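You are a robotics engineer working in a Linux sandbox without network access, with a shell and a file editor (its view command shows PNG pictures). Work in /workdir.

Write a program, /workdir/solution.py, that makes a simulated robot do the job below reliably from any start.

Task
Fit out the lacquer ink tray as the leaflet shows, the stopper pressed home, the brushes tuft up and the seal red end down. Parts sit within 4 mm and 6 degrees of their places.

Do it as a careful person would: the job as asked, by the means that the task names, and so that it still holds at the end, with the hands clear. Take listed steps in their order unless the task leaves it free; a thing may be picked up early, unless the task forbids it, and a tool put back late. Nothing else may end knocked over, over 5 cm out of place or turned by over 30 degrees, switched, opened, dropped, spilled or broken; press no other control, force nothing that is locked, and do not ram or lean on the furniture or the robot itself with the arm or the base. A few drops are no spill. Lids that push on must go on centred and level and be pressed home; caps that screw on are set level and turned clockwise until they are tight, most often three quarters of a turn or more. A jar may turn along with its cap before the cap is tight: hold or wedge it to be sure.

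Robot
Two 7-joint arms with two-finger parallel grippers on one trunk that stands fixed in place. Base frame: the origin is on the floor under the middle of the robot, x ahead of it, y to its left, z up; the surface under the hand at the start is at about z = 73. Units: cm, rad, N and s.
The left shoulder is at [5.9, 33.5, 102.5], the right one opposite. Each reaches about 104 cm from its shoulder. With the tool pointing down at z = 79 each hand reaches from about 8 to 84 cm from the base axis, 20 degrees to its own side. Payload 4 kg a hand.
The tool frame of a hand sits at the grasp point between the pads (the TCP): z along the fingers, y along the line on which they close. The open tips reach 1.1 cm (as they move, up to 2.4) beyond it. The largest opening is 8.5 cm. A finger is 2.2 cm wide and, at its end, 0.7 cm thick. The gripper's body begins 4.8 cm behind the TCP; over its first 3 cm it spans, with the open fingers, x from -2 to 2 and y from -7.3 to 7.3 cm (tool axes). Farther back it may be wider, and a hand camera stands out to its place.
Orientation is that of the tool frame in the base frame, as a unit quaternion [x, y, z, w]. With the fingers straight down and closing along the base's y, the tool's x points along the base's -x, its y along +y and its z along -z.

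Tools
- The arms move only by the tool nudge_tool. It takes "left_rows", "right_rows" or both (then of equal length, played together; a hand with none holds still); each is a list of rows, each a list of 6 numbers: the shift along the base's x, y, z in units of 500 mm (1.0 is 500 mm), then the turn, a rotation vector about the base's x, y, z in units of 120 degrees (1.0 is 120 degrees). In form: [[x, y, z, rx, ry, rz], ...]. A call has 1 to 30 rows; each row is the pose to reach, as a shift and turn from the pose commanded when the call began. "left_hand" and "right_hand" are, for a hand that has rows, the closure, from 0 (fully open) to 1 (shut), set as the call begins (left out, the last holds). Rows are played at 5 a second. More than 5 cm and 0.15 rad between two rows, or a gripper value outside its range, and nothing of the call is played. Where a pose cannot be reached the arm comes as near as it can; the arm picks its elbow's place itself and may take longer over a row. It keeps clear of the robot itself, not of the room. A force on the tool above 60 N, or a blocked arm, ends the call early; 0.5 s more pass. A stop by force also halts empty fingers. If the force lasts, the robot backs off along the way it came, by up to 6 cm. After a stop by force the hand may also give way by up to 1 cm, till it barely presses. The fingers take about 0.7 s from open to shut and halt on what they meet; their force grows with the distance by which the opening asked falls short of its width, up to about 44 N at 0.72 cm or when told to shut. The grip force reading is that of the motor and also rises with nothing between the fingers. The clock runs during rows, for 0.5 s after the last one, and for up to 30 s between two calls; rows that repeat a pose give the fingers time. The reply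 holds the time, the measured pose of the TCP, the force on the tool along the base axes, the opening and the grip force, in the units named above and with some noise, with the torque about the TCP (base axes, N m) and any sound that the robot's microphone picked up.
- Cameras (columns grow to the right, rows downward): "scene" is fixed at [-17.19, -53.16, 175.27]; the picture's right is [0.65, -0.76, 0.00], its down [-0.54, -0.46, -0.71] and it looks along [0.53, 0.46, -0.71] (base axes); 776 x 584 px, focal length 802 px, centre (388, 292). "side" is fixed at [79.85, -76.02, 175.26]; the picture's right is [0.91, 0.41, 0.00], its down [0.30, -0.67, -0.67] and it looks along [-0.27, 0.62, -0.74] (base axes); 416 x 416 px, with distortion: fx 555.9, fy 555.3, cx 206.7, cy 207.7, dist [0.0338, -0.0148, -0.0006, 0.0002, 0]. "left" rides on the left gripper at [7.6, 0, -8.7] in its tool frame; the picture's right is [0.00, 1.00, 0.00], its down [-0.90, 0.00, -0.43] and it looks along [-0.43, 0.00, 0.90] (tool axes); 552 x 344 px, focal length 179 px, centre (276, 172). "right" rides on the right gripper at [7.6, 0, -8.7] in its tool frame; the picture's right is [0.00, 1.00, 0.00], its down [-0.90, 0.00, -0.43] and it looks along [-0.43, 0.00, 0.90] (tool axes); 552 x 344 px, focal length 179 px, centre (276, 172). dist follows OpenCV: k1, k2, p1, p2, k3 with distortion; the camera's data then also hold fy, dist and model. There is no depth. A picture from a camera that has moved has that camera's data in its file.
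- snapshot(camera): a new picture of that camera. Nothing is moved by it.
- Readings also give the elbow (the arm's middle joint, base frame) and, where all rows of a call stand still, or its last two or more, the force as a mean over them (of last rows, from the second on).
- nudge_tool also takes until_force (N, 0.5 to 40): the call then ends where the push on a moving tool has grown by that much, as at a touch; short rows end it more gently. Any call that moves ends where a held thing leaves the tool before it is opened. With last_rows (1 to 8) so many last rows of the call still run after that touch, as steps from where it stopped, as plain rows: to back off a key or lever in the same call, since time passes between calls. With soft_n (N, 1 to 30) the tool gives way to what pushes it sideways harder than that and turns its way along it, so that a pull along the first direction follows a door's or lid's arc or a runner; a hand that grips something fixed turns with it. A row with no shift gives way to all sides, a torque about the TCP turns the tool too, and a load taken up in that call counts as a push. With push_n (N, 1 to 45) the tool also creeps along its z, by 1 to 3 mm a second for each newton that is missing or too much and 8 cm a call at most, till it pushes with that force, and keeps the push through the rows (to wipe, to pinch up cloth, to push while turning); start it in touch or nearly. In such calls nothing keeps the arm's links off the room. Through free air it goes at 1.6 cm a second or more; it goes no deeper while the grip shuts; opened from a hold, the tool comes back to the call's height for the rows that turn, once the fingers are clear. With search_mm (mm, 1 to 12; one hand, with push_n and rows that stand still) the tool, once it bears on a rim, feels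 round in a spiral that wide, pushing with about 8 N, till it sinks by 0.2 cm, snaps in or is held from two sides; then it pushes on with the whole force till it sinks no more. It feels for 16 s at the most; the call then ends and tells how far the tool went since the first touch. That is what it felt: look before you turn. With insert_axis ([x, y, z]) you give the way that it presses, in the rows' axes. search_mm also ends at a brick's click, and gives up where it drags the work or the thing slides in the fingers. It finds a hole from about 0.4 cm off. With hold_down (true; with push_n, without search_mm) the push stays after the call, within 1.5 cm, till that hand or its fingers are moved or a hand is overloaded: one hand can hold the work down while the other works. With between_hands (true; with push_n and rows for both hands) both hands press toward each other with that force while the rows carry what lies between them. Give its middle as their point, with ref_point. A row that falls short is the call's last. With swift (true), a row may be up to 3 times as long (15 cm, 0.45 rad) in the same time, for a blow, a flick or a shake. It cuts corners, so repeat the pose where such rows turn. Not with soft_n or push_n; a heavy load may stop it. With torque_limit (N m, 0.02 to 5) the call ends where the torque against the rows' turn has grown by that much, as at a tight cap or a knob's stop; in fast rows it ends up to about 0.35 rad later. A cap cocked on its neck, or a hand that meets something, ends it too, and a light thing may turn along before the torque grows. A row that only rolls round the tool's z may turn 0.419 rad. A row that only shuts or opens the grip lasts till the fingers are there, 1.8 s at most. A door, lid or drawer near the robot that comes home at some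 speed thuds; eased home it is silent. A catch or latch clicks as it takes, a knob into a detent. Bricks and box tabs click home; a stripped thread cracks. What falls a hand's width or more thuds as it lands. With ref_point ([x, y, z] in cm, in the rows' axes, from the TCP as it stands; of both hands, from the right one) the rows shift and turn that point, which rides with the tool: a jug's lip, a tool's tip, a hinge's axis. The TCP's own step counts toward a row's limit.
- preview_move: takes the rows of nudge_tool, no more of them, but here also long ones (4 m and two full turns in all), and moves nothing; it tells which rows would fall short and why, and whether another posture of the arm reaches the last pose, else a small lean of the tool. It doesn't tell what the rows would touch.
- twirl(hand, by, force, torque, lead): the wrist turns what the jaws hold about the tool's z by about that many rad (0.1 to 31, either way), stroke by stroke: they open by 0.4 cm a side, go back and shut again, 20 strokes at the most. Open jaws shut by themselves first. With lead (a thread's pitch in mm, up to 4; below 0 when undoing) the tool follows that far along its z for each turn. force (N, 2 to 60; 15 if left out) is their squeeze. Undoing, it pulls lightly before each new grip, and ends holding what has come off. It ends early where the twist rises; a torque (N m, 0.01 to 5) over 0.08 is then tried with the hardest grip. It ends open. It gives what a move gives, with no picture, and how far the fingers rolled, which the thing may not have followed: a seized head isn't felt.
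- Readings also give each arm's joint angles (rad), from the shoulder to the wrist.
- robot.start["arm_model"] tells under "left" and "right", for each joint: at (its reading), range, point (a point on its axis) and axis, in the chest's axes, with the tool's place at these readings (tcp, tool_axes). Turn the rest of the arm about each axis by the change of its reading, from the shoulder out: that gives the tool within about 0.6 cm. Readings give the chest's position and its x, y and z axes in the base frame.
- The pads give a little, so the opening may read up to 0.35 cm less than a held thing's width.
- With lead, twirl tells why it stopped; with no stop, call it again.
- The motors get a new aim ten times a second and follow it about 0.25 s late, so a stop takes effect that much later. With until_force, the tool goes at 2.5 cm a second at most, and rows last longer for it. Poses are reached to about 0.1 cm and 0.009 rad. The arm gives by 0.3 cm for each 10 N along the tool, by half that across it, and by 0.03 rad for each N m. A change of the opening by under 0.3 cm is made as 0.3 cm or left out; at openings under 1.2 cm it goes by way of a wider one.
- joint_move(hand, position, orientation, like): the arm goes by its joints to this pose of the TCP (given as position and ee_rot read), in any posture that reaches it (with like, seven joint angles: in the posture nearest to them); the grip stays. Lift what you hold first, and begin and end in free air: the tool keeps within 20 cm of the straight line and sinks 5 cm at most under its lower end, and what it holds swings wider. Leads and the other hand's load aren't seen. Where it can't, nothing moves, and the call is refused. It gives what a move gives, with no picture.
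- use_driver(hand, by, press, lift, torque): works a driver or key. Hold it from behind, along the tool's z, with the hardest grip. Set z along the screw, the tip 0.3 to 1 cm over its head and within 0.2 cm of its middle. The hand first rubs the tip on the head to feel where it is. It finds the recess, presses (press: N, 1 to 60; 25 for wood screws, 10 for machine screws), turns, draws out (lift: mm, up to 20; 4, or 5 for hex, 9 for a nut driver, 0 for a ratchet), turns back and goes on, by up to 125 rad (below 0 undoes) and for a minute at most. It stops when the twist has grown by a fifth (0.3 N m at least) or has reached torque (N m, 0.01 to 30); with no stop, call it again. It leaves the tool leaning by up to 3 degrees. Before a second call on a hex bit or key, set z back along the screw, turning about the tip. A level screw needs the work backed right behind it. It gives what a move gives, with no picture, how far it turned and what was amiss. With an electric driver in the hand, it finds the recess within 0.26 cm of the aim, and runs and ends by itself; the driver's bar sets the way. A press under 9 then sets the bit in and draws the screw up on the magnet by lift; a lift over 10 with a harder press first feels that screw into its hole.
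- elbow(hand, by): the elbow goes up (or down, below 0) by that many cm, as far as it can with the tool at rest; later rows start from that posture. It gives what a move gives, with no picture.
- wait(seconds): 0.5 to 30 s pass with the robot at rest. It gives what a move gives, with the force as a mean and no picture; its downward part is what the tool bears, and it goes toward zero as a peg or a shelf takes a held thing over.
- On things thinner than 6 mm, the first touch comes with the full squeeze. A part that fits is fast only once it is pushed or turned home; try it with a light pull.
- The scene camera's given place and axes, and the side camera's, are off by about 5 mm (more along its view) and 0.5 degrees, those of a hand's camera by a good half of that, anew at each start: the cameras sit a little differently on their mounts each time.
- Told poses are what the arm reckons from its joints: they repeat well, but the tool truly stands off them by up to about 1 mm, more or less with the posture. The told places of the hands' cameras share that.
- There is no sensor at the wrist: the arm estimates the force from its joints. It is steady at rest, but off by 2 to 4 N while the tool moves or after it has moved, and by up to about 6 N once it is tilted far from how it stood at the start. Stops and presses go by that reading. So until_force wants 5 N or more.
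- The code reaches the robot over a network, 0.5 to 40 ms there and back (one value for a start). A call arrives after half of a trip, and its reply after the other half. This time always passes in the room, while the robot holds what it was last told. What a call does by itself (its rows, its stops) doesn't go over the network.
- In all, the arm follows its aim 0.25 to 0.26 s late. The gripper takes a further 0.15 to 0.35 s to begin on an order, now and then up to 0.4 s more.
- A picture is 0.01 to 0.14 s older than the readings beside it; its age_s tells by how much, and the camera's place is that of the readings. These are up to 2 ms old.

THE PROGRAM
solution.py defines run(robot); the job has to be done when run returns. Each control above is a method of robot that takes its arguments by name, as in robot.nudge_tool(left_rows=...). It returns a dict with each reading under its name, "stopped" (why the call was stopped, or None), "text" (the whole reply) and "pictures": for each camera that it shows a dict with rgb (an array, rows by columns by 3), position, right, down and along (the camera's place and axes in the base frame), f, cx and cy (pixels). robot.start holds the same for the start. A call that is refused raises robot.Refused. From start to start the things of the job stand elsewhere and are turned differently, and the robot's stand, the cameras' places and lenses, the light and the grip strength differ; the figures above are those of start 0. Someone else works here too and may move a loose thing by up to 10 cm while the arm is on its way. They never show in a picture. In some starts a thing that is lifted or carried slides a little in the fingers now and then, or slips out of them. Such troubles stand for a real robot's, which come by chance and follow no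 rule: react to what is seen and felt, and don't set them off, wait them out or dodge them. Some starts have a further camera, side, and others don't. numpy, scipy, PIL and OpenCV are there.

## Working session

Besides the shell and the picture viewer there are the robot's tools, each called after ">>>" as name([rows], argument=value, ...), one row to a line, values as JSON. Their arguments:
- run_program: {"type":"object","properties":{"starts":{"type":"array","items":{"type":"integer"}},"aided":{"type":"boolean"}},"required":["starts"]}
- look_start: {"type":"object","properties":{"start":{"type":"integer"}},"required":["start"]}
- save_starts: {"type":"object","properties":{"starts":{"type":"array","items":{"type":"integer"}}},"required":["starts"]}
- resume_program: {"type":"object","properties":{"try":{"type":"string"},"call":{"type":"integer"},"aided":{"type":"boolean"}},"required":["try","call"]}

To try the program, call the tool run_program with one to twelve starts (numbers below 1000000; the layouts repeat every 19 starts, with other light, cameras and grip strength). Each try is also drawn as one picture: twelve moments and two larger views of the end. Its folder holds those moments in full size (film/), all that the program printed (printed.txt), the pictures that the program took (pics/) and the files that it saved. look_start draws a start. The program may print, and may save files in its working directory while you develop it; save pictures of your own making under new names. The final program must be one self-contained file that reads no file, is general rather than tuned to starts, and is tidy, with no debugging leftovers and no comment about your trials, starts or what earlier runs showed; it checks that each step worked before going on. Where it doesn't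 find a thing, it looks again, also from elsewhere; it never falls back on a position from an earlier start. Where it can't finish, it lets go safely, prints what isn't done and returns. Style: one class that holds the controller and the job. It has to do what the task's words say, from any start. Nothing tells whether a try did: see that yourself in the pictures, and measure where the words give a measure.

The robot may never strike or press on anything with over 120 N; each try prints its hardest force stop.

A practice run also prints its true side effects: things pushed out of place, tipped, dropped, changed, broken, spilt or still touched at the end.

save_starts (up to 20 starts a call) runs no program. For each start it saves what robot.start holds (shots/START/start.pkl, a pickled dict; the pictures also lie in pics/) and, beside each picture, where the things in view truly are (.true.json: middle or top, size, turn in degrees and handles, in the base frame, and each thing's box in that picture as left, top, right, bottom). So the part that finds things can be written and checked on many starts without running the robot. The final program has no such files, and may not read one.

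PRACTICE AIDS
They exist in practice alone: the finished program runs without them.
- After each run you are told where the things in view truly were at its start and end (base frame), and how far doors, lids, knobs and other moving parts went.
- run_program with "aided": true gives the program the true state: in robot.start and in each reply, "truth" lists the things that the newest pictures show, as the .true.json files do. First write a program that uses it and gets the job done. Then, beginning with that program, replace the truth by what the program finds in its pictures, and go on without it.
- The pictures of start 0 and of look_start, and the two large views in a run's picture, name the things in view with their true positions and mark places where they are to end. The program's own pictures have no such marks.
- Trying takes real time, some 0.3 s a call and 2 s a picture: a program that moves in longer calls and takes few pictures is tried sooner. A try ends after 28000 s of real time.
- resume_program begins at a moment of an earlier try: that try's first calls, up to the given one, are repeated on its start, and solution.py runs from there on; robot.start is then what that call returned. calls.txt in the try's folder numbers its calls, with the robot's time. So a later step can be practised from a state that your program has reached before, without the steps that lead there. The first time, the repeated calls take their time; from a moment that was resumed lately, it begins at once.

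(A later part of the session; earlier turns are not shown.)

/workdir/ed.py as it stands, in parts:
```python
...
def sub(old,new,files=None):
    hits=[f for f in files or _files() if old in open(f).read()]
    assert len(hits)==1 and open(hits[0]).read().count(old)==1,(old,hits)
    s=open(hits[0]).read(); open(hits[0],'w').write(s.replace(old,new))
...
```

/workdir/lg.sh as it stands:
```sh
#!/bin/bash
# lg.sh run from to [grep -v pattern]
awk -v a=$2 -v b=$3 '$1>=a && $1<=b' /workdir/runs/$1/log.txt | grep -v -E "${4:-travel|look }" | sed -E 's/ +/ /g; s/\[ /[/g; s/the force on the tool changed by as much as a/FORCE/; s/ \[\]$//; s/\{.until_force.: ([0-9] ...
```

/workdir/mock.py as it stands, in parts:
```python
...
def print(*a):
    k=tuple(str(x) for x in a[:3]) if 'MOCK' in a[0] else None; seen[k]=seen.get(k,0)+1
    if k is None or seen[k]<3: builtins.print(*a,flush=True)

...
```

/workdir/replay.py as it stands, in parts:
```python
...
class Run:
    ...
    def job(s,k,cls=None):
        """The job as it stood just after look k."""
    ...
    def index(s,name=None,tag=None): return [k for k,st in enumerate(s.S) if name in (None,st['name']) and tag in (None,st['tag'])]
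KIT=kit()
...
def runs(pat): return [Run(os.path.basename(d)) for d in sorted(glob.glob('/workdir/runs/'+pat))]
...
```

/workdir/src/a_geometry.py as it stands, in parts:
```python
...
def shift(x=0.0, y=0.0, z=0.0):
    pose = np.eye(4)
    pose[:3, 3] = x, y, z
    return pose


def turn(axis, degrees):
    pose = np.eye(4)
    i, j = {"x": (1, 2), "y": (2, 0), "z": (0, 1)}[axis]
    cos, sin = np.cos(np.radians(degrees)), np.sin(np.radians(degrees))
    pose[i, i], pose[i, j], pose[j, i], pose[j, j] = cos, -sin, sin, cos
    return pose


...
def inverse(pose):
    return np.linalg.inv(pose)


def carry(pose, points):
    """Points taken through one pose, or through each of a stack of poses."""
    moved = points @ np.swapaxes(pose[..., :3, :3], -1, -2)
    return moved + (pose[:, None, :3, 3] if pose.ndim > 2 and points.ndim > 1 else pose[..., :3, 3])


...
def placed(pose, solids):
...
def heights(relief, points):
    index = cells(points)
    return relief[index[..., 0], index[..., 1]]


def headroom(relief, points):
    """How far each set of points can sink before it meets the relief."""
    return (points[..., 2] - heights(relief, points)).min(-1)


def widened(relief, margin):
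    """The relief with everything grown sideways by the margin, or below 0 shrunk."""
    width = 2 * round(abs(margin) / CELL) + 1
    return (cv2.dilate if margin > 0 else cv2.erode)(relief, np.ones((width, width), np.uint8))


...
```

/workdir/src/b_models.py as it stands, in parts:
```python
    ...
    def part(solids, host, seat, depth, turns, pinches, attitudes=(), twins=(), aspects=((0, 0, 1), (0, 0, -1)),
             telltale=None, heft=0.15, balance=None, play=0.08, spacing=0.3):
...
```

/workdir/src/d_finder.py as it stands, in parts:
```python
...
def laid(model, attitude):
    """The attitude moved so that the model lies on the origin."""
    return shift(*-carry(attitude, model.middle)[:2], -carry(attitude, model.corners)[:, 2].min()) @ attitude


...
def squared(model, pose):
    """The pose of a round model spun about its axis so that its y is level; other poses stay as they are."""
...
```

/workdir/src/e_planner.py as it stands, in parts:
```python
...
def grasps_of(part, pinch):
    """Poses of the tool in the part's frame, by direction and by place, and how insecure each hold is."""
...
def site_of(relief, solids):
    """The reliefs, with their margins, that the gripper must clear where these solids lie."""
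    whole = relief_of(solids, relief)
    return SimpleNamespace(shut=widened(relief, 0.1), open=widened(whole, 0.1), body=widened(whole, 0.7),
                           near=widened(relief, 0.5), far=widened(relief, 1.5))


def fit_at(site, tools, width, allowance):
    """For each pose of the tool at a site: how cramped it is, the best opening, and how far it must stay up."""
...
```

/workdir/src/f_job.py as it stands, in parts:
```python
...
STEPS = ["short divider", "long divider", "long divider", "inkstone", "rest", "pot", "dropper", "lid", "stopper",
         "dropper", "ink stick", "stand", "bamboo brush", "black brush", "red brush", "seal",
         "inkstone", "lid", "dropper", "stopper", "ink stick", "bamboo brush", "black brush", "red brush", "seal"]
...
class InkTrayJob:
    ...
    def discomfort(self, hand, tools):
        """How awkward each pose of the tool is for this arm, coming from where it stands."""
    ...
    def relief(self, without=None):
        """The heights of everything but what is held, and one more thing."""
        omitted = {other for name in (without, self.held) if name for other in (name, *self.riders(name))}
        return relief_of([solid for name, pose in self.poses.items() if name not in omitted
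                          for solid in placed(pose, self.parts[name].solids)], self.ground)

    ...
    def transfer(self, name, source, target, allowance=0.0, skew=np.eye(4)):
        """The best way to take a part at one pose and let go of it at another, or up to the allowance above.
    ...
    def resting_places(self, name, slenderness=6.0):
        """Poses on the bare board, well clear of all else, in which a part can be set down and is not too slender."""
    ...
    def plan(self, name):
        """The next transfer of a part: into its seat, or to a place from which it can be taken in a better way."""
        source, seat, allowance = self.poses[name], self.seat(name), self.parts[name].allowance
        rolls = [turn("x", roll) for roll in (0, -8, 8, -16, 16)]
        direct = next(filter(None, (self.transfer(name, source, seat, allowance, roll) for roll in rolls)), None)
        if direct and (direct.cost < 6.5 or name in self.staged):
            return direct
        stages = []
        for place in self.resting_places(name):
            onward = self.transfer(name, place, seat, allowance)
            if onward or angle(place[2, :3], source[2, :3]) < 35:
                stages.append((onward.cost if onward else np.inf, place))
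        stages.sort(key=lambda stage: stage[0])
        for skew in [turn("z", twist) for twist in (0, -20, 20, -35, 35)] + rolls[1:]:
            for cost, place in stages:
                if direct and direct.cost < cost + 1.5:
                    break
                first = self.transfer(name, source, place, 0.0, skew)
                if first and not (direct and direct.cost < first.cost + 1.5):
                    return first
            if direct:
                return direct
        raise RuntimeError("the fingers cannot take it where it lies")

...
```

```bash
cd /workdir; cat src/d_finder.py
```

```text
def likelihood(features, material):
    """The logarithm of how well each colour fits the material."""
    mean, spread = np.split(np.array(COLOURS[material]), 2)
    red, yellow = unit(mean[1:])
    whiten = np.array([[1, 0, 0], [0, red, yellow], [0, -yellow, red]]) / spread[:, None]
    scores = cv2.transform(features, np.c_[whiten, -whiten @ mean] / 2)
    return -3.5 * cv2.log(cv2.transform(scores * scores, np.ones((1, 4)))) - np.float32(np.log(spread.prod()))


def lighting(view, expected, usual):
    """The colour that the light gives the board at each pixel, told from the bare board and table nearby."""
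    means = np.float32([colour[:3] for colour in COLOURS.values()])
    colours = view.colours[::4, ::4] - means[expected[::2, ::2]] + means[1]
    field = np.broadcast_to(np.float32(usual), colours.shape)
    for tolerance, reach in ((2.0, 40), (1.0, 9)):
        misfit = (((colours - field) / (0.4, 0.04, 0.05) / tolerance) ** 2).sum(2, keepdims=True)
        weight = np.float32(np.isin(expected[::2, ::2, None], (1, 2)) / (1 + misfit) ** 2)
        sums = cv2.GaussianBlur(np.dstack([weight * (colours - field), weight]), (0, 0), reach)
        field = field + sums[..., :3] / (sums[..., 3:] + 0.04)
    return cv2.resize(field, view.shape[::-1])


def sight_of(view, layers, model, board_colour):
    """What a view tells about a model, given the rendered layers of everything else.

    It has the depth that covers each pixel, the same with the borders of other things covered too, and for
    each of the model's materials how much better it explains each pixel than what is expected there.
    """
    depths = np.stack([depth for depth, _ in layers])
    expected = np.take_along_axis(np.stack([material for _, material in layers]), depths.argmin(0)[None], 0)[0]
    cover = cv2.erode(depths.min(0), np.ones((3, 3))) + 0.3
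    cover[[0, -1]] = cover[:, [0, -1]] = 0
    borders = cv2.morphologyEx(expected, cv2.MORPH_GRADIENT, np.ones((3, 3))) > 0
    paper, table = (np.uint8(expected == MATERIALS.index(material)) for material in ("paper", "table"))
    borders |= cv2.dilate(paper, np.ones((7, 7))) & cv2.dilate(table, np.ones((7, 7))) > 0
    if view.features is None:
        view.features = view.colours - lighting(view, expected, board_colour) + np.float32(COLOURS["board"][:3])
        view.best = np.max([likelihood(view.features, material) for material in MATERIALS], 0)
    background, regions, evidence = view.best - 2, {}, {}
    for index in np.unique(expected):
        region = cv2.resize(np.uint8(expected == index), view.shape[::-1], interpolation=cv2.INTER_NEAREST)
        region = regions[MATERIALS[index]] = cv2.dilate(region, np.ones((3, 3))) > 0
        known = likelihood(view.features[region][None], MATERIALS[index])[0] if index else view.best[region] - 0.5
        background[region] = np.maximum(background[region], known)
    for index in np.unique(model.faces.materials):
        evidence[index] = np.clip(likelihood(view.features, MATERIALS[index]) - background, -2, 2)
        for material in set(regions).intersection(LOOK_ALIKES.get(MATERIALS[index], ())):
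            evidence[index][regions[material]] = np.minimum(evidence[index][regions[material]], 0.4)
    return SimpleNamespace(view=view, cover=cover, edge_cover=np.where(borders, 0, cover), evidence=evidence,
                           expected=expected)


def exposed(model, pose, eye):
    """Which of the model's face points can be seen from this place."""
    eye = carry(inverse(pose), eye)
    rays = model.faces.points - eye
    shown = (rays * model.faces.normals).sum(1) < 0
    if len(model.solids) > 1:
        shown[shown] = np.min([strike(solid, eye, rays[shown])[0] for solid in model.solids], 0) > 0.995
    return shown


def witness(sight, model, pose):
    """The face and edge points that a view can tell about, for poses near this one."""
    eye = sight.view.pose[:3, 3]
    faces, edges = exposed(model, pose, eye), outline(model, pose, eye)
    distance = np.linalg.norm(carry(pose, model.middle) - eye)
    return SimpleNamespace(sight=sight, distance=distance, weight=20 / max(distance, 12),
                           points=model.faces.points[faces], normals=model.faces.normals[faces],
                           materials=model.faces.materials[faces], area=model.faces.area,
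                           edges=model.edges.points[edges], along=model.edges.along[edges],
                           lengths=model.edges.length[edges])


def bearings(eyes, points, directions):
    """How far each point is from each eye, and the cosine between its direction and the way there."""
    ranges = np.sqrt((eyes ** 2).sum(1)[:, None] - 2 * eyes @ points.T + (points ** 2).sum(1))
    return ranges, (eyes @ directions.T - (points * directions).sum(1)) / ranges


def support(witnesses, poses):
    """For each pose: the colour evidence and its area, and the length of edges found and looked for.

    Areas and lengths count as large as they appear, so a pose gains nothing by filling the same pixels otherwise.
    """
    totals = np.zeros((4, len(poses)))
    for each in witnesses:
        view, cover = each.sight.view, each.sight.cover
        eyes = carry(inverse(poses), view.pose[:3, 3])
        if len(each.points):
            pixels, depths = project(view, each.points, poses)
            ranges, cosines = bearings(eyes, each.points, each.normals)
            area = each.weight * each.area * (each.distance / ranges) ** 2 * np.maximum(cosines, 0)
            area *= unhidden(cover, pixels, depths)
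            for index in np.unique(each.materials):
                pick = each.materials == index
                totals[0] += (sample(each.sight.evidence[index], pixels[:, pick]) * area[:, pick]).sum(1)
            totals[1] += area.sum(1)
        if len(each.edges):
            pixels, depths = project(view, each.edges, poses)
            run = project(view, each.edges + 0.03 * each.along, poses)[0] - pixels
            tensor, (x, y) = sample(view.tensor, pixels), np.moveaxis(unit(run), -1, 0)
            across = tensor[..., 0] * y * y + tensor[..., 1] * x * x - 2 * tensor[..., 2] * x * y
            along = tensor[..., 0] + tensor[..., 1] - across
            ranges, cosines = bearings(eyes, each.edges, each.along)
            length = each.weight * each.lengths * each.distance / ranges * np.sqrt(1.0001 - cosines ** 2)
            length *= unhidden(each.sight.edge_cover, pixels, depths)
            totals[2] += (length * across / (across + 3 * along + EDGE_CONTRAST ** 2)).sum(1)
            totals[3] += length.sum(1)
    return totals


def merit(totals):
    return totals[0] + 1.5 * (totals[2] - 0.2 * totals[3])


def judge(sights, model, pose):
    return support([witness(sight, model, pose) for sight in sights], pose[None])[:, 0]


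def fittest(sights, model, poses):
    return max(poses, key=lambda pose: merit(judge(sights, model, pose)))


def quality(totals, trust=0.0):
    """How well colours and edges bear a pose out, from about 0 to 1. Trust counts as so much of a good fit."""
    return (totals[0] / 2 + totals[2] + 0.6 * trust) / (totals[1] + totals[3] + 1 + trust)


def borne_out(totals):
    """Whether a pose fits well, or at least its edges do where the colours say little."""
    return quality(totals) > SEEN or quality(totals) > 0.15 and totals[2] > 0.65 * totals[3] + 1.5


def shape_score(model, sight, pose):
    return merit(judge([sight], model, pose))


def mark_score(sign, sight, pose):
    """How well a view shows a mark at this pose; below 0 where it should but doesn't."""
    def fine(values):
        return unit((values - cv2.GaussianBlur(values, (0, 0), 3.5)).ravel())

    view, matches = sight.view, []
    slant = angle(view.pose[:3, 3] - pose[:3, 3], pose[:3, 2])
    for x, y in itertools.product(np.linspace(-0.12, 0.12, 5), repeat=2):
        pixels, depths = project(view, sign.points, pose @ shift(x, y))
        if unhidden(sight.cover, pixels, depths).mean() < 0.9 or slant > 72:
            return 0.0
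        matches.append(fine(sample(view.colours, pixels) @ sign.colour) @ fine(sign.pattern))
    return 10 * (max(matches) - 0.25)


def notch_score(model, window, sight, pose):
    """How well a view shows a divider at this pose, above all its notch, which differs from the wood on both sides."""
    side = unit(carry(inverse(pose), sight.view.pose[:3, 3]) - window)[1]
    points = window + np.stack(np.meshgrid(np.linspace(-1.2, 1.2, 25), [0.29 * np.sign(side)], [-0.18, 0, 0.18]), -1)[0]
    pixels, depths = project(sight.view, points, pose)
    if abs(side) < 0.2 or unhidden(sight.cover, pixels, depths).mean() < 0.9:
        return shape_score(model, sight, pose)
    colours = cv2.blur(sample(sight.view.colours, pixels).mean(1) * (1, 3, 3), (1, 4))
    contrast = ((colours[9:16] - colours[2:9]) * (colours[9:16] - colours[16:23])).sum(1).max()
    return shape_score(model, sight, pose) + 20 * (np.sqrt(max(contrast, 0.0)) - 0.1)


def overhang(view, rod, pose):
    """How far below its noted foot a rod seems to end: at the first step away from its own colour."""
    toward = unit(carry(inverse(pose), view.pose[:3, 3]) * (1, 1, 0))
    reaches = np.arange(-2.4, 3.2, 0.03)
    lanes = np.array([carry(turn("z", bearing), toward) for bearing in (-20, 0, 20)]) * (rod.size[0] / 2 - 0.04)
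    points = lanes[:, None] + np.outer(0.04 - reaches, (0, 0, 1))
    colours = sample(view.colours, project(view, points, pose)[0]).mean(0) * (1, 2, 2)
    steps = np.linalg.norm(np.roll(colours, 4, 0) - np.roll(colours, -4, 0), axis=1)
    foreign = np.maximum(np.linalg.norm(colours - np.median(colours[reaches < -1.2], 0), axis=1) - 0.25, 0)
    scores = np.tanh(steps / 0.25) - 0.1 * np.roll(np.minimum(foreign, 0.3).cumsum(), 8) - 0.35 * np.tanh(abs(reaches))
    peaks = steps >= np.maximum(np.roll(steps, 1), np.roll(steps, -1))
    peaks &= (reaches > -1.2) & (reaches < 2.9) & (scores > 0.1)
    return reaches[peaks][scores[peaks].argmax()] if peaks.any() else 0.0


def footed(view, rod, pose, touched):
    """The pose of a held, upright rod with its foot where the view shows it.

    A foot that shows far too low has slid down the pads. Otherwise it is mostly nearer or farther than noted,
    and wholly so once a touch has told its height.
    """
    reach, ray = overhang(view, rod, pose), (view.pose - pose)[:3, 3]
    share = 1.0 if touched else 0.85 * (reach < 0.55)
    return shift(*reach * (share * ray / max(ray[2], 3.0) * (1, 1, 0) - (0, 0, 1 - share))) @ pose


def slipped(sight, part, pose, pads, touched):
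    """The likeliest pose of a held part. Carried, it may have slid down the pads; touched, swivelled on them."""
    axis = sight.view.tool[:3, 1]
    slides, swivels = (grid.ravel() for grid in np.meshgrid(np.arange(0.0, 0.05 if touched else 2.5, 0.08),
                                                            [0.0] if part.tall else np.linspace(-1.0, 1.0, 21) ** 3))
    steps = np.c_[np.outer(slides, unit(axis * axis[2] - (0, 0, 1))), np.outer(swivels * 1.5 / part.size.max(), axis)]
    trials = stepped(pose, steps, pads)
    totals = support([witness(sight, part, pose)], trials)
    doubt = (0.05 if touched else 0.14) * steps.any(1) + 0.2 * abs(swivels)
    return trials[(merit(totals) / (totals[1] + totals[3] + 1).mean() - doubt).argmax()]


def likeliest(sights, part, pose, trust=0.0):
    """The best of a pose and its twins, and whether it is clearly better than those unlike it.

    Twins that are unlike the pose must be better than that by the trust.
    """
    if not part.twins:
        return pose, True
    rivals = pose @ np.array([np.eye(4), *part.twins])
    scores = np.array([sum(part.telltale(sight, rival) for sight in sights) for rival in rivals])
    alike = (rivals[:, None, :3, :3] * rivals[:, :3, :3]).sum((2, 3)) > 1 + 2 * np.cos(0.25)
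    best = (scores + trust * alike[0]).argmax()
    return rivals[best], scores[best] - scores[~alike[best]].max() > CLEAR


def clearest(sights, model, pose, count):
    """The sights that show most of the model."""
    def shown(sight):
        pixels, depths = project(sight.view, model.edges.points, pose)
        return (unhidden(sight.cover, pixels, depths) / depths).sum()

    return sorted(sights, key=shown, reverse=True)[:count]


def rested(model, poses, floors):
    """The poses raised or lowered until they bear on what is under them."""
    points = carry(poses, np.vstack([model.edges.points[::2], model.faces.points[::3]]))
    poses = poses.copy()
    poses[:, 2, 3] += np.clip(0, -headroom(floors[0], points), -headroom(floors[1], points))
    return poses


def leeway(model, distance):
    """The shifts and turns (rad) that each move the model by about this distance."""
    arms = np.hypot(np.roll(model.size, 1), np.roll(model.size, 2)) / 2
    return np.r_[[distance] * 3, np.minimum(1.3 * distance / arms, 0.5 * distance)]


def polish(sights, model, pose, spread, floors=None, level=False, rounds=9):
    """Climbs to the pose that suits the pictures best, by ever narrower random trials; if level, without tilting."""
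    random, root, middle = np.random.default_rng(0), np.diag(spread), shift(*model.middle)
    for count in range(rounds):
        if count % 3 == 0:
            witnesses = [witness(sight, model, pose) for sight in sights]
        steps = random.standard_normal((90, 6)) @ root.T
        steps[0] = 0
        if level:
            steps[:, 3:] = np.outer(steps[:, 3:] @ pose[2, :3], pose[2, :3])
        trials = pose @ middle @ rigid(steps) @ inverse(middle)
        if floors is not None:
            trials = rested(model, trials, floors)
            steps[:, :3] = (inverse(pose @ middle) @ trials @ middle)[:, :3, 3]
        elite = steps[np.argsort(-merit(support(witnesses, trials)))[:14]]
        root = np.linalg.cholesky(0.7 * elite.T @ elite / len(elite) + 0.12 * root @ root.T)
        pose = pose @ middle @ rigid(elite.mean(0)) @ inverse(middle)
    return pose


def settle(sights, model, pose, reach, floors):
    """Fits a pose that is known to within the reach, level on its support unless the pictures speak against that."""
    free = polish(sights, model, pose, leeway(model, reach), floors)
    level = fittest(sights, model, [polish(sights, model, levelled(model, each), leeway(model, reach), floors, True, 6)
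                                    for each in (pose, free)])
    gaps = [headroom(floor, carry(level, model.edges.points)) for floor in floors]
    level = shift(z=-min(gaps, key=abs)) @ level
    level = align(sights, model, level, springs([0.3, 0.3, 0.03, 0.1, 0.1, 4]), (3, 2, 2))
    free = align(sights, model, free, springs([0.2] * 3 + [3] * 3), (3, 2, 2))
    tilted, even = (judge(sights, model, each) for each in (free, level))
    margin = (0.12 if gaps[0] - gaps[1] < 0.1 else 0.03) * (tilted[1] + tilted[3]) + len(sights)
    return free if merit(tilted) > merit(even) + margin else level


def apart(model, one, other):
    """How far the model's outside moves from one pose to the other."""
    return max(clearance(carry(inverse(b) @ a, model.corners), model.solids).max()
               for a, b in ((one, other), (other, one)))


def laid(model, attitude):
    """The attitude moved so that the model lies on the origin."""
    return shift(*-carry(attitude, model.middle)[:2], -carry(attitude, model.corners)[:, 2].min()) @ attitude


def chart(sights, material, points):
    """How strongly the views speak for the material at each of these points; where none shows it, they don't."""
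    total, weight = -1.0, 1.0
    for sight in sights:
        pixels, depths = project(sight.view, points)
        share = unhidden(sight.cover, pixels, depths - 1) * 20 / np.maximum(depths, 12)
        total, weight = total + share * sample(sight.evidence[material], pixels), weight + share
    return np.float32(np.maximum(total / weight, -0.7))


def around(point, depth, width):
    """The area that reaches this far from a point along the base's x and y."""
    return (point[0] - depth, point[0] + depth), (point[1] - width, point[1] + width)


def seeds(sights, model, attitudes, ground, area, count):
    """The likeliest places for a part that lies on the ground in one of these attitudes."""
    pitch = 0.4
    axes = [np.arange(low, high, pitch) for low, high in area]
    grid = np.stack(np.meshgrid(*axes, [0.0], indexing="ij"), -1)[:, :, 0]
    grid[..., 2] = heights(ground, grid)
    charts, scores = {}, []
    for attitude in attitudes:
        points = carry(attitude, model.faces.points - 0.1 * model.faces.normals)
        weights = np.clip(model.faces.normals @ attitude[2, :3] + 0.25, 0, 1)
        keys = np.c_[np.round(points[:, 2] / 1.2).astype(int), model.faces.materials]
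        reach, total = int(np.abs(points[:, :2]).max() / pitch) + 1, 0
        for level, index in np.unique(keys[weights > 0], axis=0):
            if (level, index) not in charts:
                charts[level, index] = chart(sights, index, grid + (0, 0, 1.2 * level))
            kernel, pick = np.zeros((2 * reach + 1,) * 2, np.float32), (keys == (level, index)).all(1)
            np.add.at(kernel, tuple(np.round(points[pick, :2] / pitch).astype(int).T + reach), weights[pick])
            total = total + cv2.filter2D(charts[level, index], -1, kernel, borderType=cv2.BORDER_REPLICATE)
        scores.append(total)
    chosen, best, peaks = np.argmax(scores, 0), np.max(scores, 0), []
    best[abs(grid[..., 2] - TABLE_HEIGHT) > 10] = -np.inf
    for _ in range(count):
        peak = np.unravel_index(best.argmax(), best.shape)
        peaks.append(shift(*grid[peak]) @ attitudes[chosen[peak]])
        near = abs(carry(inverse(peaks[-1]), grid) - model.middle) < model.size / 2 + 1.0
        best[near.all(-1)] = -np.inf
    return peaks


def levelled(model, pose):
    """The pose turned about the model's middle into the nearest attitude in which it can lie."""
    ups = np.array([(attitude @ twin)[2, :3] for attitude in model.attitudes for twin in (np.eye(4), *model.twins)])
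    if len(model.symmetries) > 4:
        bearing = np.degrees(np.arctan2(pose[2, 1], pose[2, 0]))
        ups = carry(turn("z", bearing), np.c_[np.hypot(ups[:, 0], ups[:, 1]), 0 * ups[:, 2], ups[:, 2]])
    else:
        ups = carry(model.symmetries, ups).reshape(-1, 3)
    up = pose[:3, :3] @ ups[(ups @ pose[2, :3]).argmax()]
    lean = unit(np.cross(up, (0, 0, 1))) * np.arccos(min(up[2], 1.0))
    return stepped(pose, np.r_[0, 0, 0, lean], carry(pose, model.middle))


def squared(model, pose):
    """The pose of a round model spun about its axis so that its y is level; other poses stay as they are."""
    if len(model.symmetries) <= 4:
        return pose
    if pose[2, 2] > 0.999:
        return pose @ turn("z", -np.degrees(np.arctan2(pose[1, 0], pose[0, 0])))
    return pose @ turn("z", np.degrees(np.arctan2(pose[2, 1], pose[2, 0])))


def calibrate(views, camera):
    """The true place of a hand's camera in the tool's frame, told by the open gripper in these views.

    In their mean the gripper stays sharp while all else is washed out.
    """
    mean = SimpleNamespace(**{**vars(views[0]), "pose": camera, "image": np.mean([view.image for view in views], 0)})
    sight = SimpleNamespace(view=mean, cover=np.pad(np.full(np.array(mean.shape) // 2 - 2, 99.0, np.float32), 1))

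    def agreement(pose):
        offsets, weights = edge_terms(sight, GRIPPER_OUTLINE, pose, 2)[:, 6:].T
        return weights @ (abs(offsets) < 1) / (weights.sum() + 20)

    poses = [align([sight], GRIPPER_OUTLINE, shift(*start), springs([0.3] * 6), (30, 30, 20, 20, 12, 8, 5, 3, 2, 2),
                   np.eye(4), camera[:3, 3]) for start in itertools.product((-0.4, 0.0, 0.4), repeat=3)]
    return inverse(max(poses, key=agreement)) @ camera
```

```bash
cd /workdir; cat > t_lying.py <<'E'
from replay import *
r=Run('020_start73')
k=90
j=r.job(k)
n='red brush'; part=KIT[n]
P=j.poses[n]; print(P[2], carry(P,np.array([[0,0,0],[0,0,11.]])))
seat=j.seat(n)
for dz in (0,0.01,0.02,0.05,0.1,0.2):
    x=j.transfer(n,shift(z=dz)@P,seat,0.9); y=j.transfer(n,shift(z=dz)@P,j.resting_places(n)[0],0.)
    print(dz,x and (x.cost,x.hand,x.grasp[:3,3],x.grasp[:3,2]),y and (y.cost,y.hand))
print(j.resting_places(n)[0][2])
E
./py t_lying.py
```

```text
[-0.95 -0.33 -0.   74.29] [[ 49.83 -19.41  74.29]
 [ 39.48 -23.13  74.29]]
0 None None
0.01 None None
0.02 None None
0.05 None None
0.1 None None
0.2 None None
[-1.   0.   0.  74.3]
```

```bash
cd /workdir; cat > t_lying.py <<'E'
from replay import *
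r=Run('020_start73')
k=90
j=r.job(k)
n='red brush'; part=KIT[n]
P=j.poses[n]
rel=j.relief(without=n)
pts=carry(P,np.c_[np.zeros((12,2)),np.arange(12.)])
print(heights(rel,pts))
print({a:b[:3,3].round(1).tolist() for a,b in j.poses.items()}, j.held)
pinch=part.pinches[0]
grasps,own=grasps_of(part,pinch)
fr=squared(part,P)@part.symmetries
print(fr[0].round(2))
d=j.discomfort('right',fr@grasps[:,grasps.shape[1]//2,None]); print(d.shape,np.isfinite(d).sum(), d.min())
site=site_of(rel,placed(P,part.solids))
t,p=np.nonzero(np.isfinite(own)); G=grasps[t,p]
for c in (0,12):
    tools=fr[c]@G
    ok=tools[:,2,2]<-0.5
    f=fit_at(site,tools[ok],0.8,5)
    print(c,ok.sum(),f[2].min() if ok.any() else None)
E
./py t_lying.py
```

```text
[73.9 73.9 73.9 73.9 73.9 73.9 73.9 73.9 73.9 73.9 73.9 73.9]
{'tray': [51.0, 2.0, 73.9], 'stand': [51.0, -4.3, 74.5], 'inkstone': [47.8, 1.2, 74.5], 'rest': [47.9, 7.5, 74.5], 'pot': [56.8, 7.8, 74.5], 'lid': [56.8, 7.7, 76.5], 'dropper': [56.7, 1.0, 74.5], 'seal': [66.0, -31.9, 73.8], 'ink stick': [48.0, 7.6, 76.4], 'bamboo brush': [57.2, -4.3, 75.4], 'black brush': [53.0, -4.4, 75.4], 'red brush': [49.8, -19.4, 74.3], 'stopper': [56.7, 1.1, 77.2], 'long divider': [51.0, 4.4, 74.5], 'short divider': [53.5, 4.5, 74.5]} None
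[[ -0.    -0.34  -0.94  49.83]
 [ -0.     0.94  -0.34 -19.41]
 [  1.    -0.    -0.    74.29]
 [  0.     0.     0.     1.  ]]
(24, 24) 96 0.06186844615075021
0 1240 0.08427154272794724
12 1240 0.08427154272794724
```

```bash
cd /workdir; cat ed.py; cat dev.py | head -40; cat build.sh; ls t_*.py
```

```text
"""Edits on the sources: put(name, text) replaces a function or method, sub(old, new) replaces text."""
import glob,re
def _files(): return sorted(glob.glob('/workdir/src/*.py'))
def sub(old,new,files=None):
    hits=[f for f in files or _files() if old in open(f).read()]
    assert len(hits)==1 and open(hits[0]).read().count(old)==1,(old,hits)
    s=open(hits[0]).read(); open(hits[0],'w').write(s.replace(old,new))
def put(name,text,method=False):
    ind='    ' if method else ''
    pat=re.compile(r'^(?:%s@.*\n)?%sdef %s\(.*\n(?:(?:%s    .*)?\n)*'%(ind,ind,name,ind),re.M)
    hits=[(f,m) for f in _files() if ('f_job' in f)==method for m in pat.finditer(open(f).read())]
    assert len(hits)==1,(name,len(hits))
    f,m=hits[0]; s=open(f).read(); old=m.group(0); tail=old[len(old.rstrip('\n')):]
    open(f,'w').write(s[:m.start()]+(text.strip('\n')+tail if text.strip() else '')+s[m.end():])
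def meth(name,text): put(name,text,True)
import pickle,time,sys,glob,os
os.environ.setdefault('OMP_NUM_THREADS','1'); os.environ.setdefault('OPENBLAS_NUM_THREADS','1')
from truth import SHORT,load as load_truth
from mont import mont
for f in sorted(glob.glob('/workdir/src/*.py')): exec(compile(open(f).read(),f,'exec'))
cv2.setNumThreads(1)
np.set_printoptions(precision=2,suppress=True,linewidth=200)
NAME={'short':'short divider','long':'long divider','stone':'inkstone','stick':'ink stick','bamboo':'bamboo brush','black':'black brush','red':'red brush','ink tray':'tray'}
def nm(n): n=SHORT.get(n,n); return NAME.get(n,n)
def toolpose(r,h):
    T=shift(*r[h+'_position']); T[:3,:3]=Rotation.from_quat(r[h+'_ee_rot']).as_matrix(); return T
def mkview(v,k=0):
    w=view_of(v['pic']); w.rgb=v['pic']['rgb']; w.hand=v['cam']; w.tag=v['tag']; w.number=k
    w.tool=toolpose(v['read'],w.hand); w.gap=v['read'][w.hand+'_finger_gap']; w.truth={nm(t['name']):t for t in v['truth'] or []}; w.read=v['read']
    return w
def load_raw(run): return pickle.load(open(f'/workdir/runs/{run}/views.pkl','rb'))
def load_views(run): return [mkview(v,k) for k,v in enumerate(load_raw(run)['views'])]
def tpose(t): return shift(t['centre'][0],t['centre'][1],t['foot_top_z'][0])@turn('z',t['yaw'])
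def overlay(w,items,box=None,s=4,gain=0.7,pad=12):
    P=[]
    for model,pose in items:
        sh=outline(model,pose,w.pose[:3,3]); P.append(project(w,carry(pose,model.edges.points[sh]))[0])
    P=np.vstack(P)
    if box is None:
        lo=np.clip(P.min(0)-pad,0,[540,330]).astype(int); hi=np.clip(P.max(0)+pad,lo+8,[552,344]).astype(int); box=(*lo,*hi)
    im=w.rgb[box[1]:box[3],box[0]:box[2],::-1]
    if s>20: s=s/max(im.shape[:2])
    im=cv2.resize((255*(im/255.)**gain).astype(np.uint8),None,fx=s,fy=s,interpolation=cv2.INTER_CUBIC)
    for p in (P-box[:2]+0.5)*s-0.5:
        if abs(p).max()<5000: cv2.circle(im,(int(round(p[0])),int(round(p[1]))),1,(0,255,0),-1)
    return im
#!/bin/bash
# ./build.sh final | ./build.sh CHEAT LIMIT TRIES
cd /workdir; cat src/*.py > solution.py
if [ "$1" != final ]; then cat hooks.py >> solution.py; echo "CHEAT, LIMIT, TRIES = $1, $2, $3" >> solution.py; fi
python -c "import ast;ast.parse(open('solution.py').read())" && wc -l solution.py
t_b.py
t_bundle.py
t_c.py
t_cal.py
t_cal2.py
t_ev.py
t_find.py
t_fing.py
t_fing2.py
t_foot.py
t_gain.py
t_gap.py
t_load.py
t_load0.py
t_lying.py
t_moves.py
t_notch.py
t_plan.py
t_prep.py
t_route.py
t_route2.py
t_seat.py
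t_seat2.py
t_seated.py
t_seed.py
t_seedprep.py
t_sunk.py
t_survey.py
t_survey2.py
t_tmp.py
t_track.py
t_tray.py
t_wire.py
t_wire2.py
t_wire3.py
```

```bash
cd /workdir; python - <<'E'
from ed import *
sub("first = self.transfer(name, source, place, 0.0, skew)","first = self.transfer(name, source, place, 0.1, skew)")
E
cat > t_drop.py <<'E'
from replay import *
rs=runs('020_start7[49]')+runs('020_start82')
rng=np.random.default_rng(int(sys.argv[3]) if len(sys.argv)>3 else 0)
names=[n for n in dict.fromkeys(STEPS) if any(a in n for a in sys.argv[1].split(','))]
for n in names:
    part=KIT[n]; res=[]; t0=time.time()
    for trial in range(int(sys.argv[2])):
        r=rs[trial%len(rs)]; k=r.index(n,'peek')[0]; j=r.job(k)
        rel=j.relief(without=n)
        atts=[a@t for a in part.attitudes for t in (np.eye(4),*(part.twins if len(part.twins)<5 else []))]
        atts=[a for a in atts if abs(a[2,:3])@part.size<6*part.size.min()]
        while True:
            ia=rng.integers(len(atts))
            p=j.board@shift(rng.uniform(-26,26),rng.uniform(-9,14))@turn('z',rng.uniform(0,360))@laid(part,atts[ia])
            if headroom(widened(rel,0.6),carry(p,np.vstack([part.edges.points,part.faces.points])))>-0.05: break
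        j.poses[n]=p; p0=p; out=''
        for step in range(4):
            try: plan=j.plan(n)
            except RuntimeError as e: out+='X'; break
            if plan.pinch.passing: out+='P'; break
            if np.linalg.norm((plan.target-j.seat(n))[:3,3])<1.5: out+='d%.0f'%plan.cost; break
            out+='s'; j.poses[n]=plan.target; j.staged.add(n)
        else: out+='L'
        res.append(out)
        if out[-1] in 'XL':
            q=inverse(j.board)@p0; print('  ',n,out,r.name,ia,carry(q,part.middle).round(1),q[:3,2].round(2),q[:3,0].round(2))
    print(n,' '.join(res),'%.0fs'%(time.time()-t0),flush=True)
E
(./py t_drop.py brush,seal 24 > /tmp/d1.txt 2>&1 &) ; timeout 560 ./py t_drop.py divider,inkstone,rest,pot,lid,stick,stand,dropper,stopper 12; cat /tmp/d1.txt
```

```text
   short divider ssssL 020_start74 1 [-12.2  -8.9   0.7] [-0.  0. -1.] [-0.18 -0.98  0.  ]
   short divider ssssL 020_start79 1 [13.  -5.2  0.7] [-0.  0. -1.] [-0.37 -0.93  0.  ]
   short divider X 020_start74 2 [19.9  3.6  0.3] [-0.96  0.27  0.  ] [-0.27 -0.96  0.  ]
   short divider ssssL 020_start82 1 [23.3 -1.8  0.7] [-0. -0. -1.] [ 0.04 -1.    0.  ]
   short divider ssssL 020_start79 1 [15.8 -4.7  0.7] [ 0.  0. -1.] [-0.73  0.69  0.  ]
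   short divider ssssL 020_start79 1 [15.7 -6.1  0.7] [ 0.  0. -1.] [-0.7   0.72  0.  ]
short divider ssssL ssssL d2 X P ssssL d1 ssssL P d1 ssssL d1 65s
   long divider ssssL 020_start82 3 [22.9  0.   0.7] [-0. -0. -1.] [ 0.69  0.72 -0.  ]
   long divider ssssL 020_start82 2 [-24.5  11.4   0.7] [ 0.  0. -1.] [-0.22  0.98  0.  ]
   long divider ssssL 020_start74 3 [18.9 -3.3  0.7] [ 0.  0. -1.] [-0.42 -0.91 -0.  ]
   long divider ssssL 020_start79 3 [17.5  0.6  0.7] [ 0.  0. -1.] [-0.21 -0.98 -0.  ]
   long divider ssssL 020_start79 3 [19.3 -3.8  0.7] [-0. -0. -1.] [ 0.99  0.11 -0.  ]
   long divider ssssL 020_start82 3 [24.2 11.2  0.7] [-0. -0. -1.] [ 1.    0.03 -0.  ]
long divider d2 P ssssL d3 P ssssL ssssL ssssL P P ssssL ssssL 53s
inkstone d3 d3 d3 d3 d3 d3 d3 d3 d3 d3 d5 d3 3s
rest d4 d4 d5 d4 d4 d5 d4 d4 d5 d4 d4 d6 8s
pot d2 d2 d2 d2 d3 d3 d2 d2 d2 d2 d2 d2 19s
dropper d3 d2 d2 d2 d2 d2 d2 d2 d2 d2 d3 d2 2s
lid d2 d2 d2 d2 d2 d2 d2 d2 d2 d2 d2 d2 2s
stopper sd4 d1 d1 d7 sd4 d1 d1 d1 sd4 sd4 sd4 d10 18s
ink stick sd4 d6 sd3 d4 d2 ssd3 d2 sd3 d2 sd2 sd3 sd3 41s
stand d2 d2 d2 d2 d2 d2 d2 d2 d2 d2 d2 d2 3s
bamboo brush d5 sd4 d5 sd4 d5 d5 d9 sd4 d5 d4 d5 d6 d4 d10 d5 d5 d5 d4 d5 d6 sd4 d5 sd4 d5 11s
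black brush sd6 sd6 d6 d6 d6 sd6 d8 d6 d6 d7 d5 d12 d8 d6 d6 d9 d7 d6 d8 d10 d6 d8 d8 d12 7s
red brush d8 sd6 sd7 d7 d7 d13 sd6 sd6 sd7 d10 d7 sd7 d7 sd6 d7 d8 d7 d7 d9 d11 d8 d6 sd6 d8 15s
seal sd2 sd2 d4 d2 sd2 d2 sd2 sd2 sd2 sd2 d2 d5 sd2 d2 d3 sd2 d2 sd2 d2 d2 sd2 d3 d5 d6 85s
```

```bash
cd /workdir; sed -i 's/^        while True:/        if "divider" in n: atts=[a for a in atts if abs(a[2,2])<.5]\n        while True:/' t_drop.py; (./py t_drop.py short 30 1 > /tmp/d1.txt 2>&1 &) ; timeout 560 ./py t_drop.py long 30 1; sleep 20; cat /tmp/d1.txt; for s in 74 79 82 84 85; do echo == $s; cut -c1-120 runs/020_start$s/events.txt; done
```

```text
   long divider X 020_start74 3 [18.9 -0.   0.3] [ 0.97 -0.24 -0.  ] [ 0.24  0.97 -0.  ]
   long divider X 020_start74 2 [-11.5  -3.7   0.3] [ 1.   -0.02 -0.  ] [-0.02 -1.    0.  ]
long divider P P P P P P X P P X P P P P P P P P P P P P P P P P P P P P 81s
== 74
0 no sweep   
0 no sweep   
312 set down stopper
461 slid bamboo brush [-0.23 -0.02  0.19] 0.0
475 probes bamboo brush 2
519 slid black brush [-0.04 -0.01  0.02] 0.0
520 slid black brush [ 0.02 -0.01 -0.01] 0.0
569 slid red brush [ 0.08  0.   -0.03] -0.0
614 sound thud
614 FAIL seal it slipped from the fingers
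616 search seal 0
== 79
0 no sweep   
0 no sweep   
331 set down stopper
498 slid bamboo brush [ 0.07 -0.   -0.05] -0.0
543 slid black brush [-0.07  0.    0.02] 0.0
596 slid red brush [-0.02  0.01  0.01] 0.0
== 82
339 set down stopper
378 slid stopper [0.03 0.03 0.05] 0.2
515 slid bamboo brush [ 0.04  0.01 -0.01] 0.0
568 slid black brush [-0.17  0.01  0.06] 0.0
569 slid black brush [ 0.02  0.   -0.01] 0.0
618 slid red brush [-0.07  0.01  0.03] 0.0
== 84
0 no sweep   
0 no sweep   
175 probes long divider 2
375 set down stopper
407 slid stopper [ 0.05 -0.01  0.06] 0.4
526 no sweep bamboo brush  
566 slid bamboo brush [-0.12  0.    0.04] 0.0
566 slid bamboo brush [ 0.04 -0.   -0.01] -0.0
572 slid bamboo brush [-0.04  0.01  0.02] 0.0
579 probes bamboo brush 2
621 slid black brush [-0.15  0.01  0.05] 0.0
666 slid red brush [-0.1   0.02  0.04] 0.0
682 probes red brush 2
692 unseated red brush
709 unseated red brush
725 slid red brush [-0.05  0.01  0.02] 0.0
726 slid red brush [ 0.03  0.01 -0.01] 0.0
== 85
212 FAIL pot the robot refused a move: row 1 steps farther than a row can
216 set down pot
220 no sweep pot held moved
222 no sweep pot held moved
482 slid bamboo brush [-0.1  -0.01  0.08] 0.0
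484 slid bamboo brush [ 0.07 -0.02 -0.06] -0.0
540 slid black brush [-0.02  0.    0.01] -0.0
553 unseated black brush
561 unseated black brush
582 slid black brush [ 0.16 -0.   -0.06] 0.0
583 slid black brush [-0.02  0.01  0.01] 0.0
649 slid red brush [-0.12  0.    0.05] 0.0
650 slid red brush [ 0.1   0.01 -0.04] -0.0
```

```bash
cd /workdir; cat /tmp/d1.txt; W=200 ./lg.sh 020_start85 196 235 XXXX; grep -n "refus" -B2 -A2 runs/020_start85/calls.txt | cut -c1-600 | head -20
```

```text
 197 travel r [75.44 -30.34 79.86] [0.24 0.24 -0.94] miss [-0.01 0. 0.03] [-5. -8. 3.] q [-0. 1. 0.17 1.12 -0.55 0.87 -1.95] [0.12 0.8 -2.34] c 0.0
 197 look 33 peek r
 197 track pot True [0.86 0.87 0.86 0.87 0.87] err [-0.04 -0.07 0.12] yaw 0.0 tilt 0.1/0
 197 resolve pot True err [-0.04 -0.07 0.12] yaw 0.0 tilt 0.1/0
 202 travel r [70.75 -35.32 80.73] [-0.22 -0.13 -0.97] miss [0.01 0.01 -0.01] [5. 0. -4.] q [0.11 1.29 0.48 0.41 -0.31 1.7 -2.53] [0.29 1.7 -2.68] c 0.2
 202 look 34 approach r
 202 track pot True [0.83 0.83 0.83 0.83 0.83] err [-0.04 -0.08 0.13] yaw 0.0 tilt 0.1/0
 202 resolve pot True err [-0.04 -0.08 0.13] yaw 0.0 tilt 0.1/0
 202 take pot right cost 1.9 lean 15 gap 6.800000000000001 grasp [0.11 0. 3.75] [-0.26 0. -0.97] err [-0.04 -0.08 0.13] yaw 0.0 tilt 0.1/0
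 202 trim 0.20 0 1 1 0 5 0 -4
 207 nudge r u8 [70.79 -35.33 77.72] F [0.0, 0.6, -2.2] gap 6.81 0.2
 207 trim 0.14 0 -4 1 2 3 0 -3
 210 held 5.07 41.9 [0.0, 0.6, -4.5]
 212 !! FAIL pot the robot refused a move: row 1 steps farther than a row can
 216 !! set down pot
 220 !! no sweep pot held moved
 220 from [70.07 -35.05 93.26] [-0.21 -0.13 -0.97] [0.035, 1.265, 0.698, 0.021, -0.555, 2.068, -2.583] to [45.06 12.53 79.62] [0.07 -0.25 -0.97]
 222 !! no sweep pot held moved
 222 from [69.98 -35.05 94.88] [-0.19 -0.13 -0.97] [0.04, 1.227, 0.447, 0.065, -0.295, 2.049, -2.566] to [43.6 -28.88 107.97] [-0.21 -0.13 -0.97]
 227 joint r {} [52.06 -32.74 108.07] F [-0.1, 0.3, -1.8] gap 5.07 41.2
 232 travel r [45.06 12.53 79.62] [0.07 -0.25 -0.97] miss [-0.03 0.08 -0.03] [-0. -1. -1.] q [0.76 1.12 -0.53 0.95 0.67 1.4 -2.58] [0.55 1.36 -2.52] c 0.0
 232 look 35 set_down r
 232 load [] [0.03 0. -0.08] [0.02 -1.1 0. ] err [0.02 -0.07 0.15] yaw 0.0 tilt 1.1/0
 234 trim 0.30 1 -3 -5 -5 -7 -2 0
 235 nudge r u6 [45.11 12.55 77.7 ] F [1.6, 0.2, -0.1] gap 5.07 40.8 the force on the tool changed by as much as w
```

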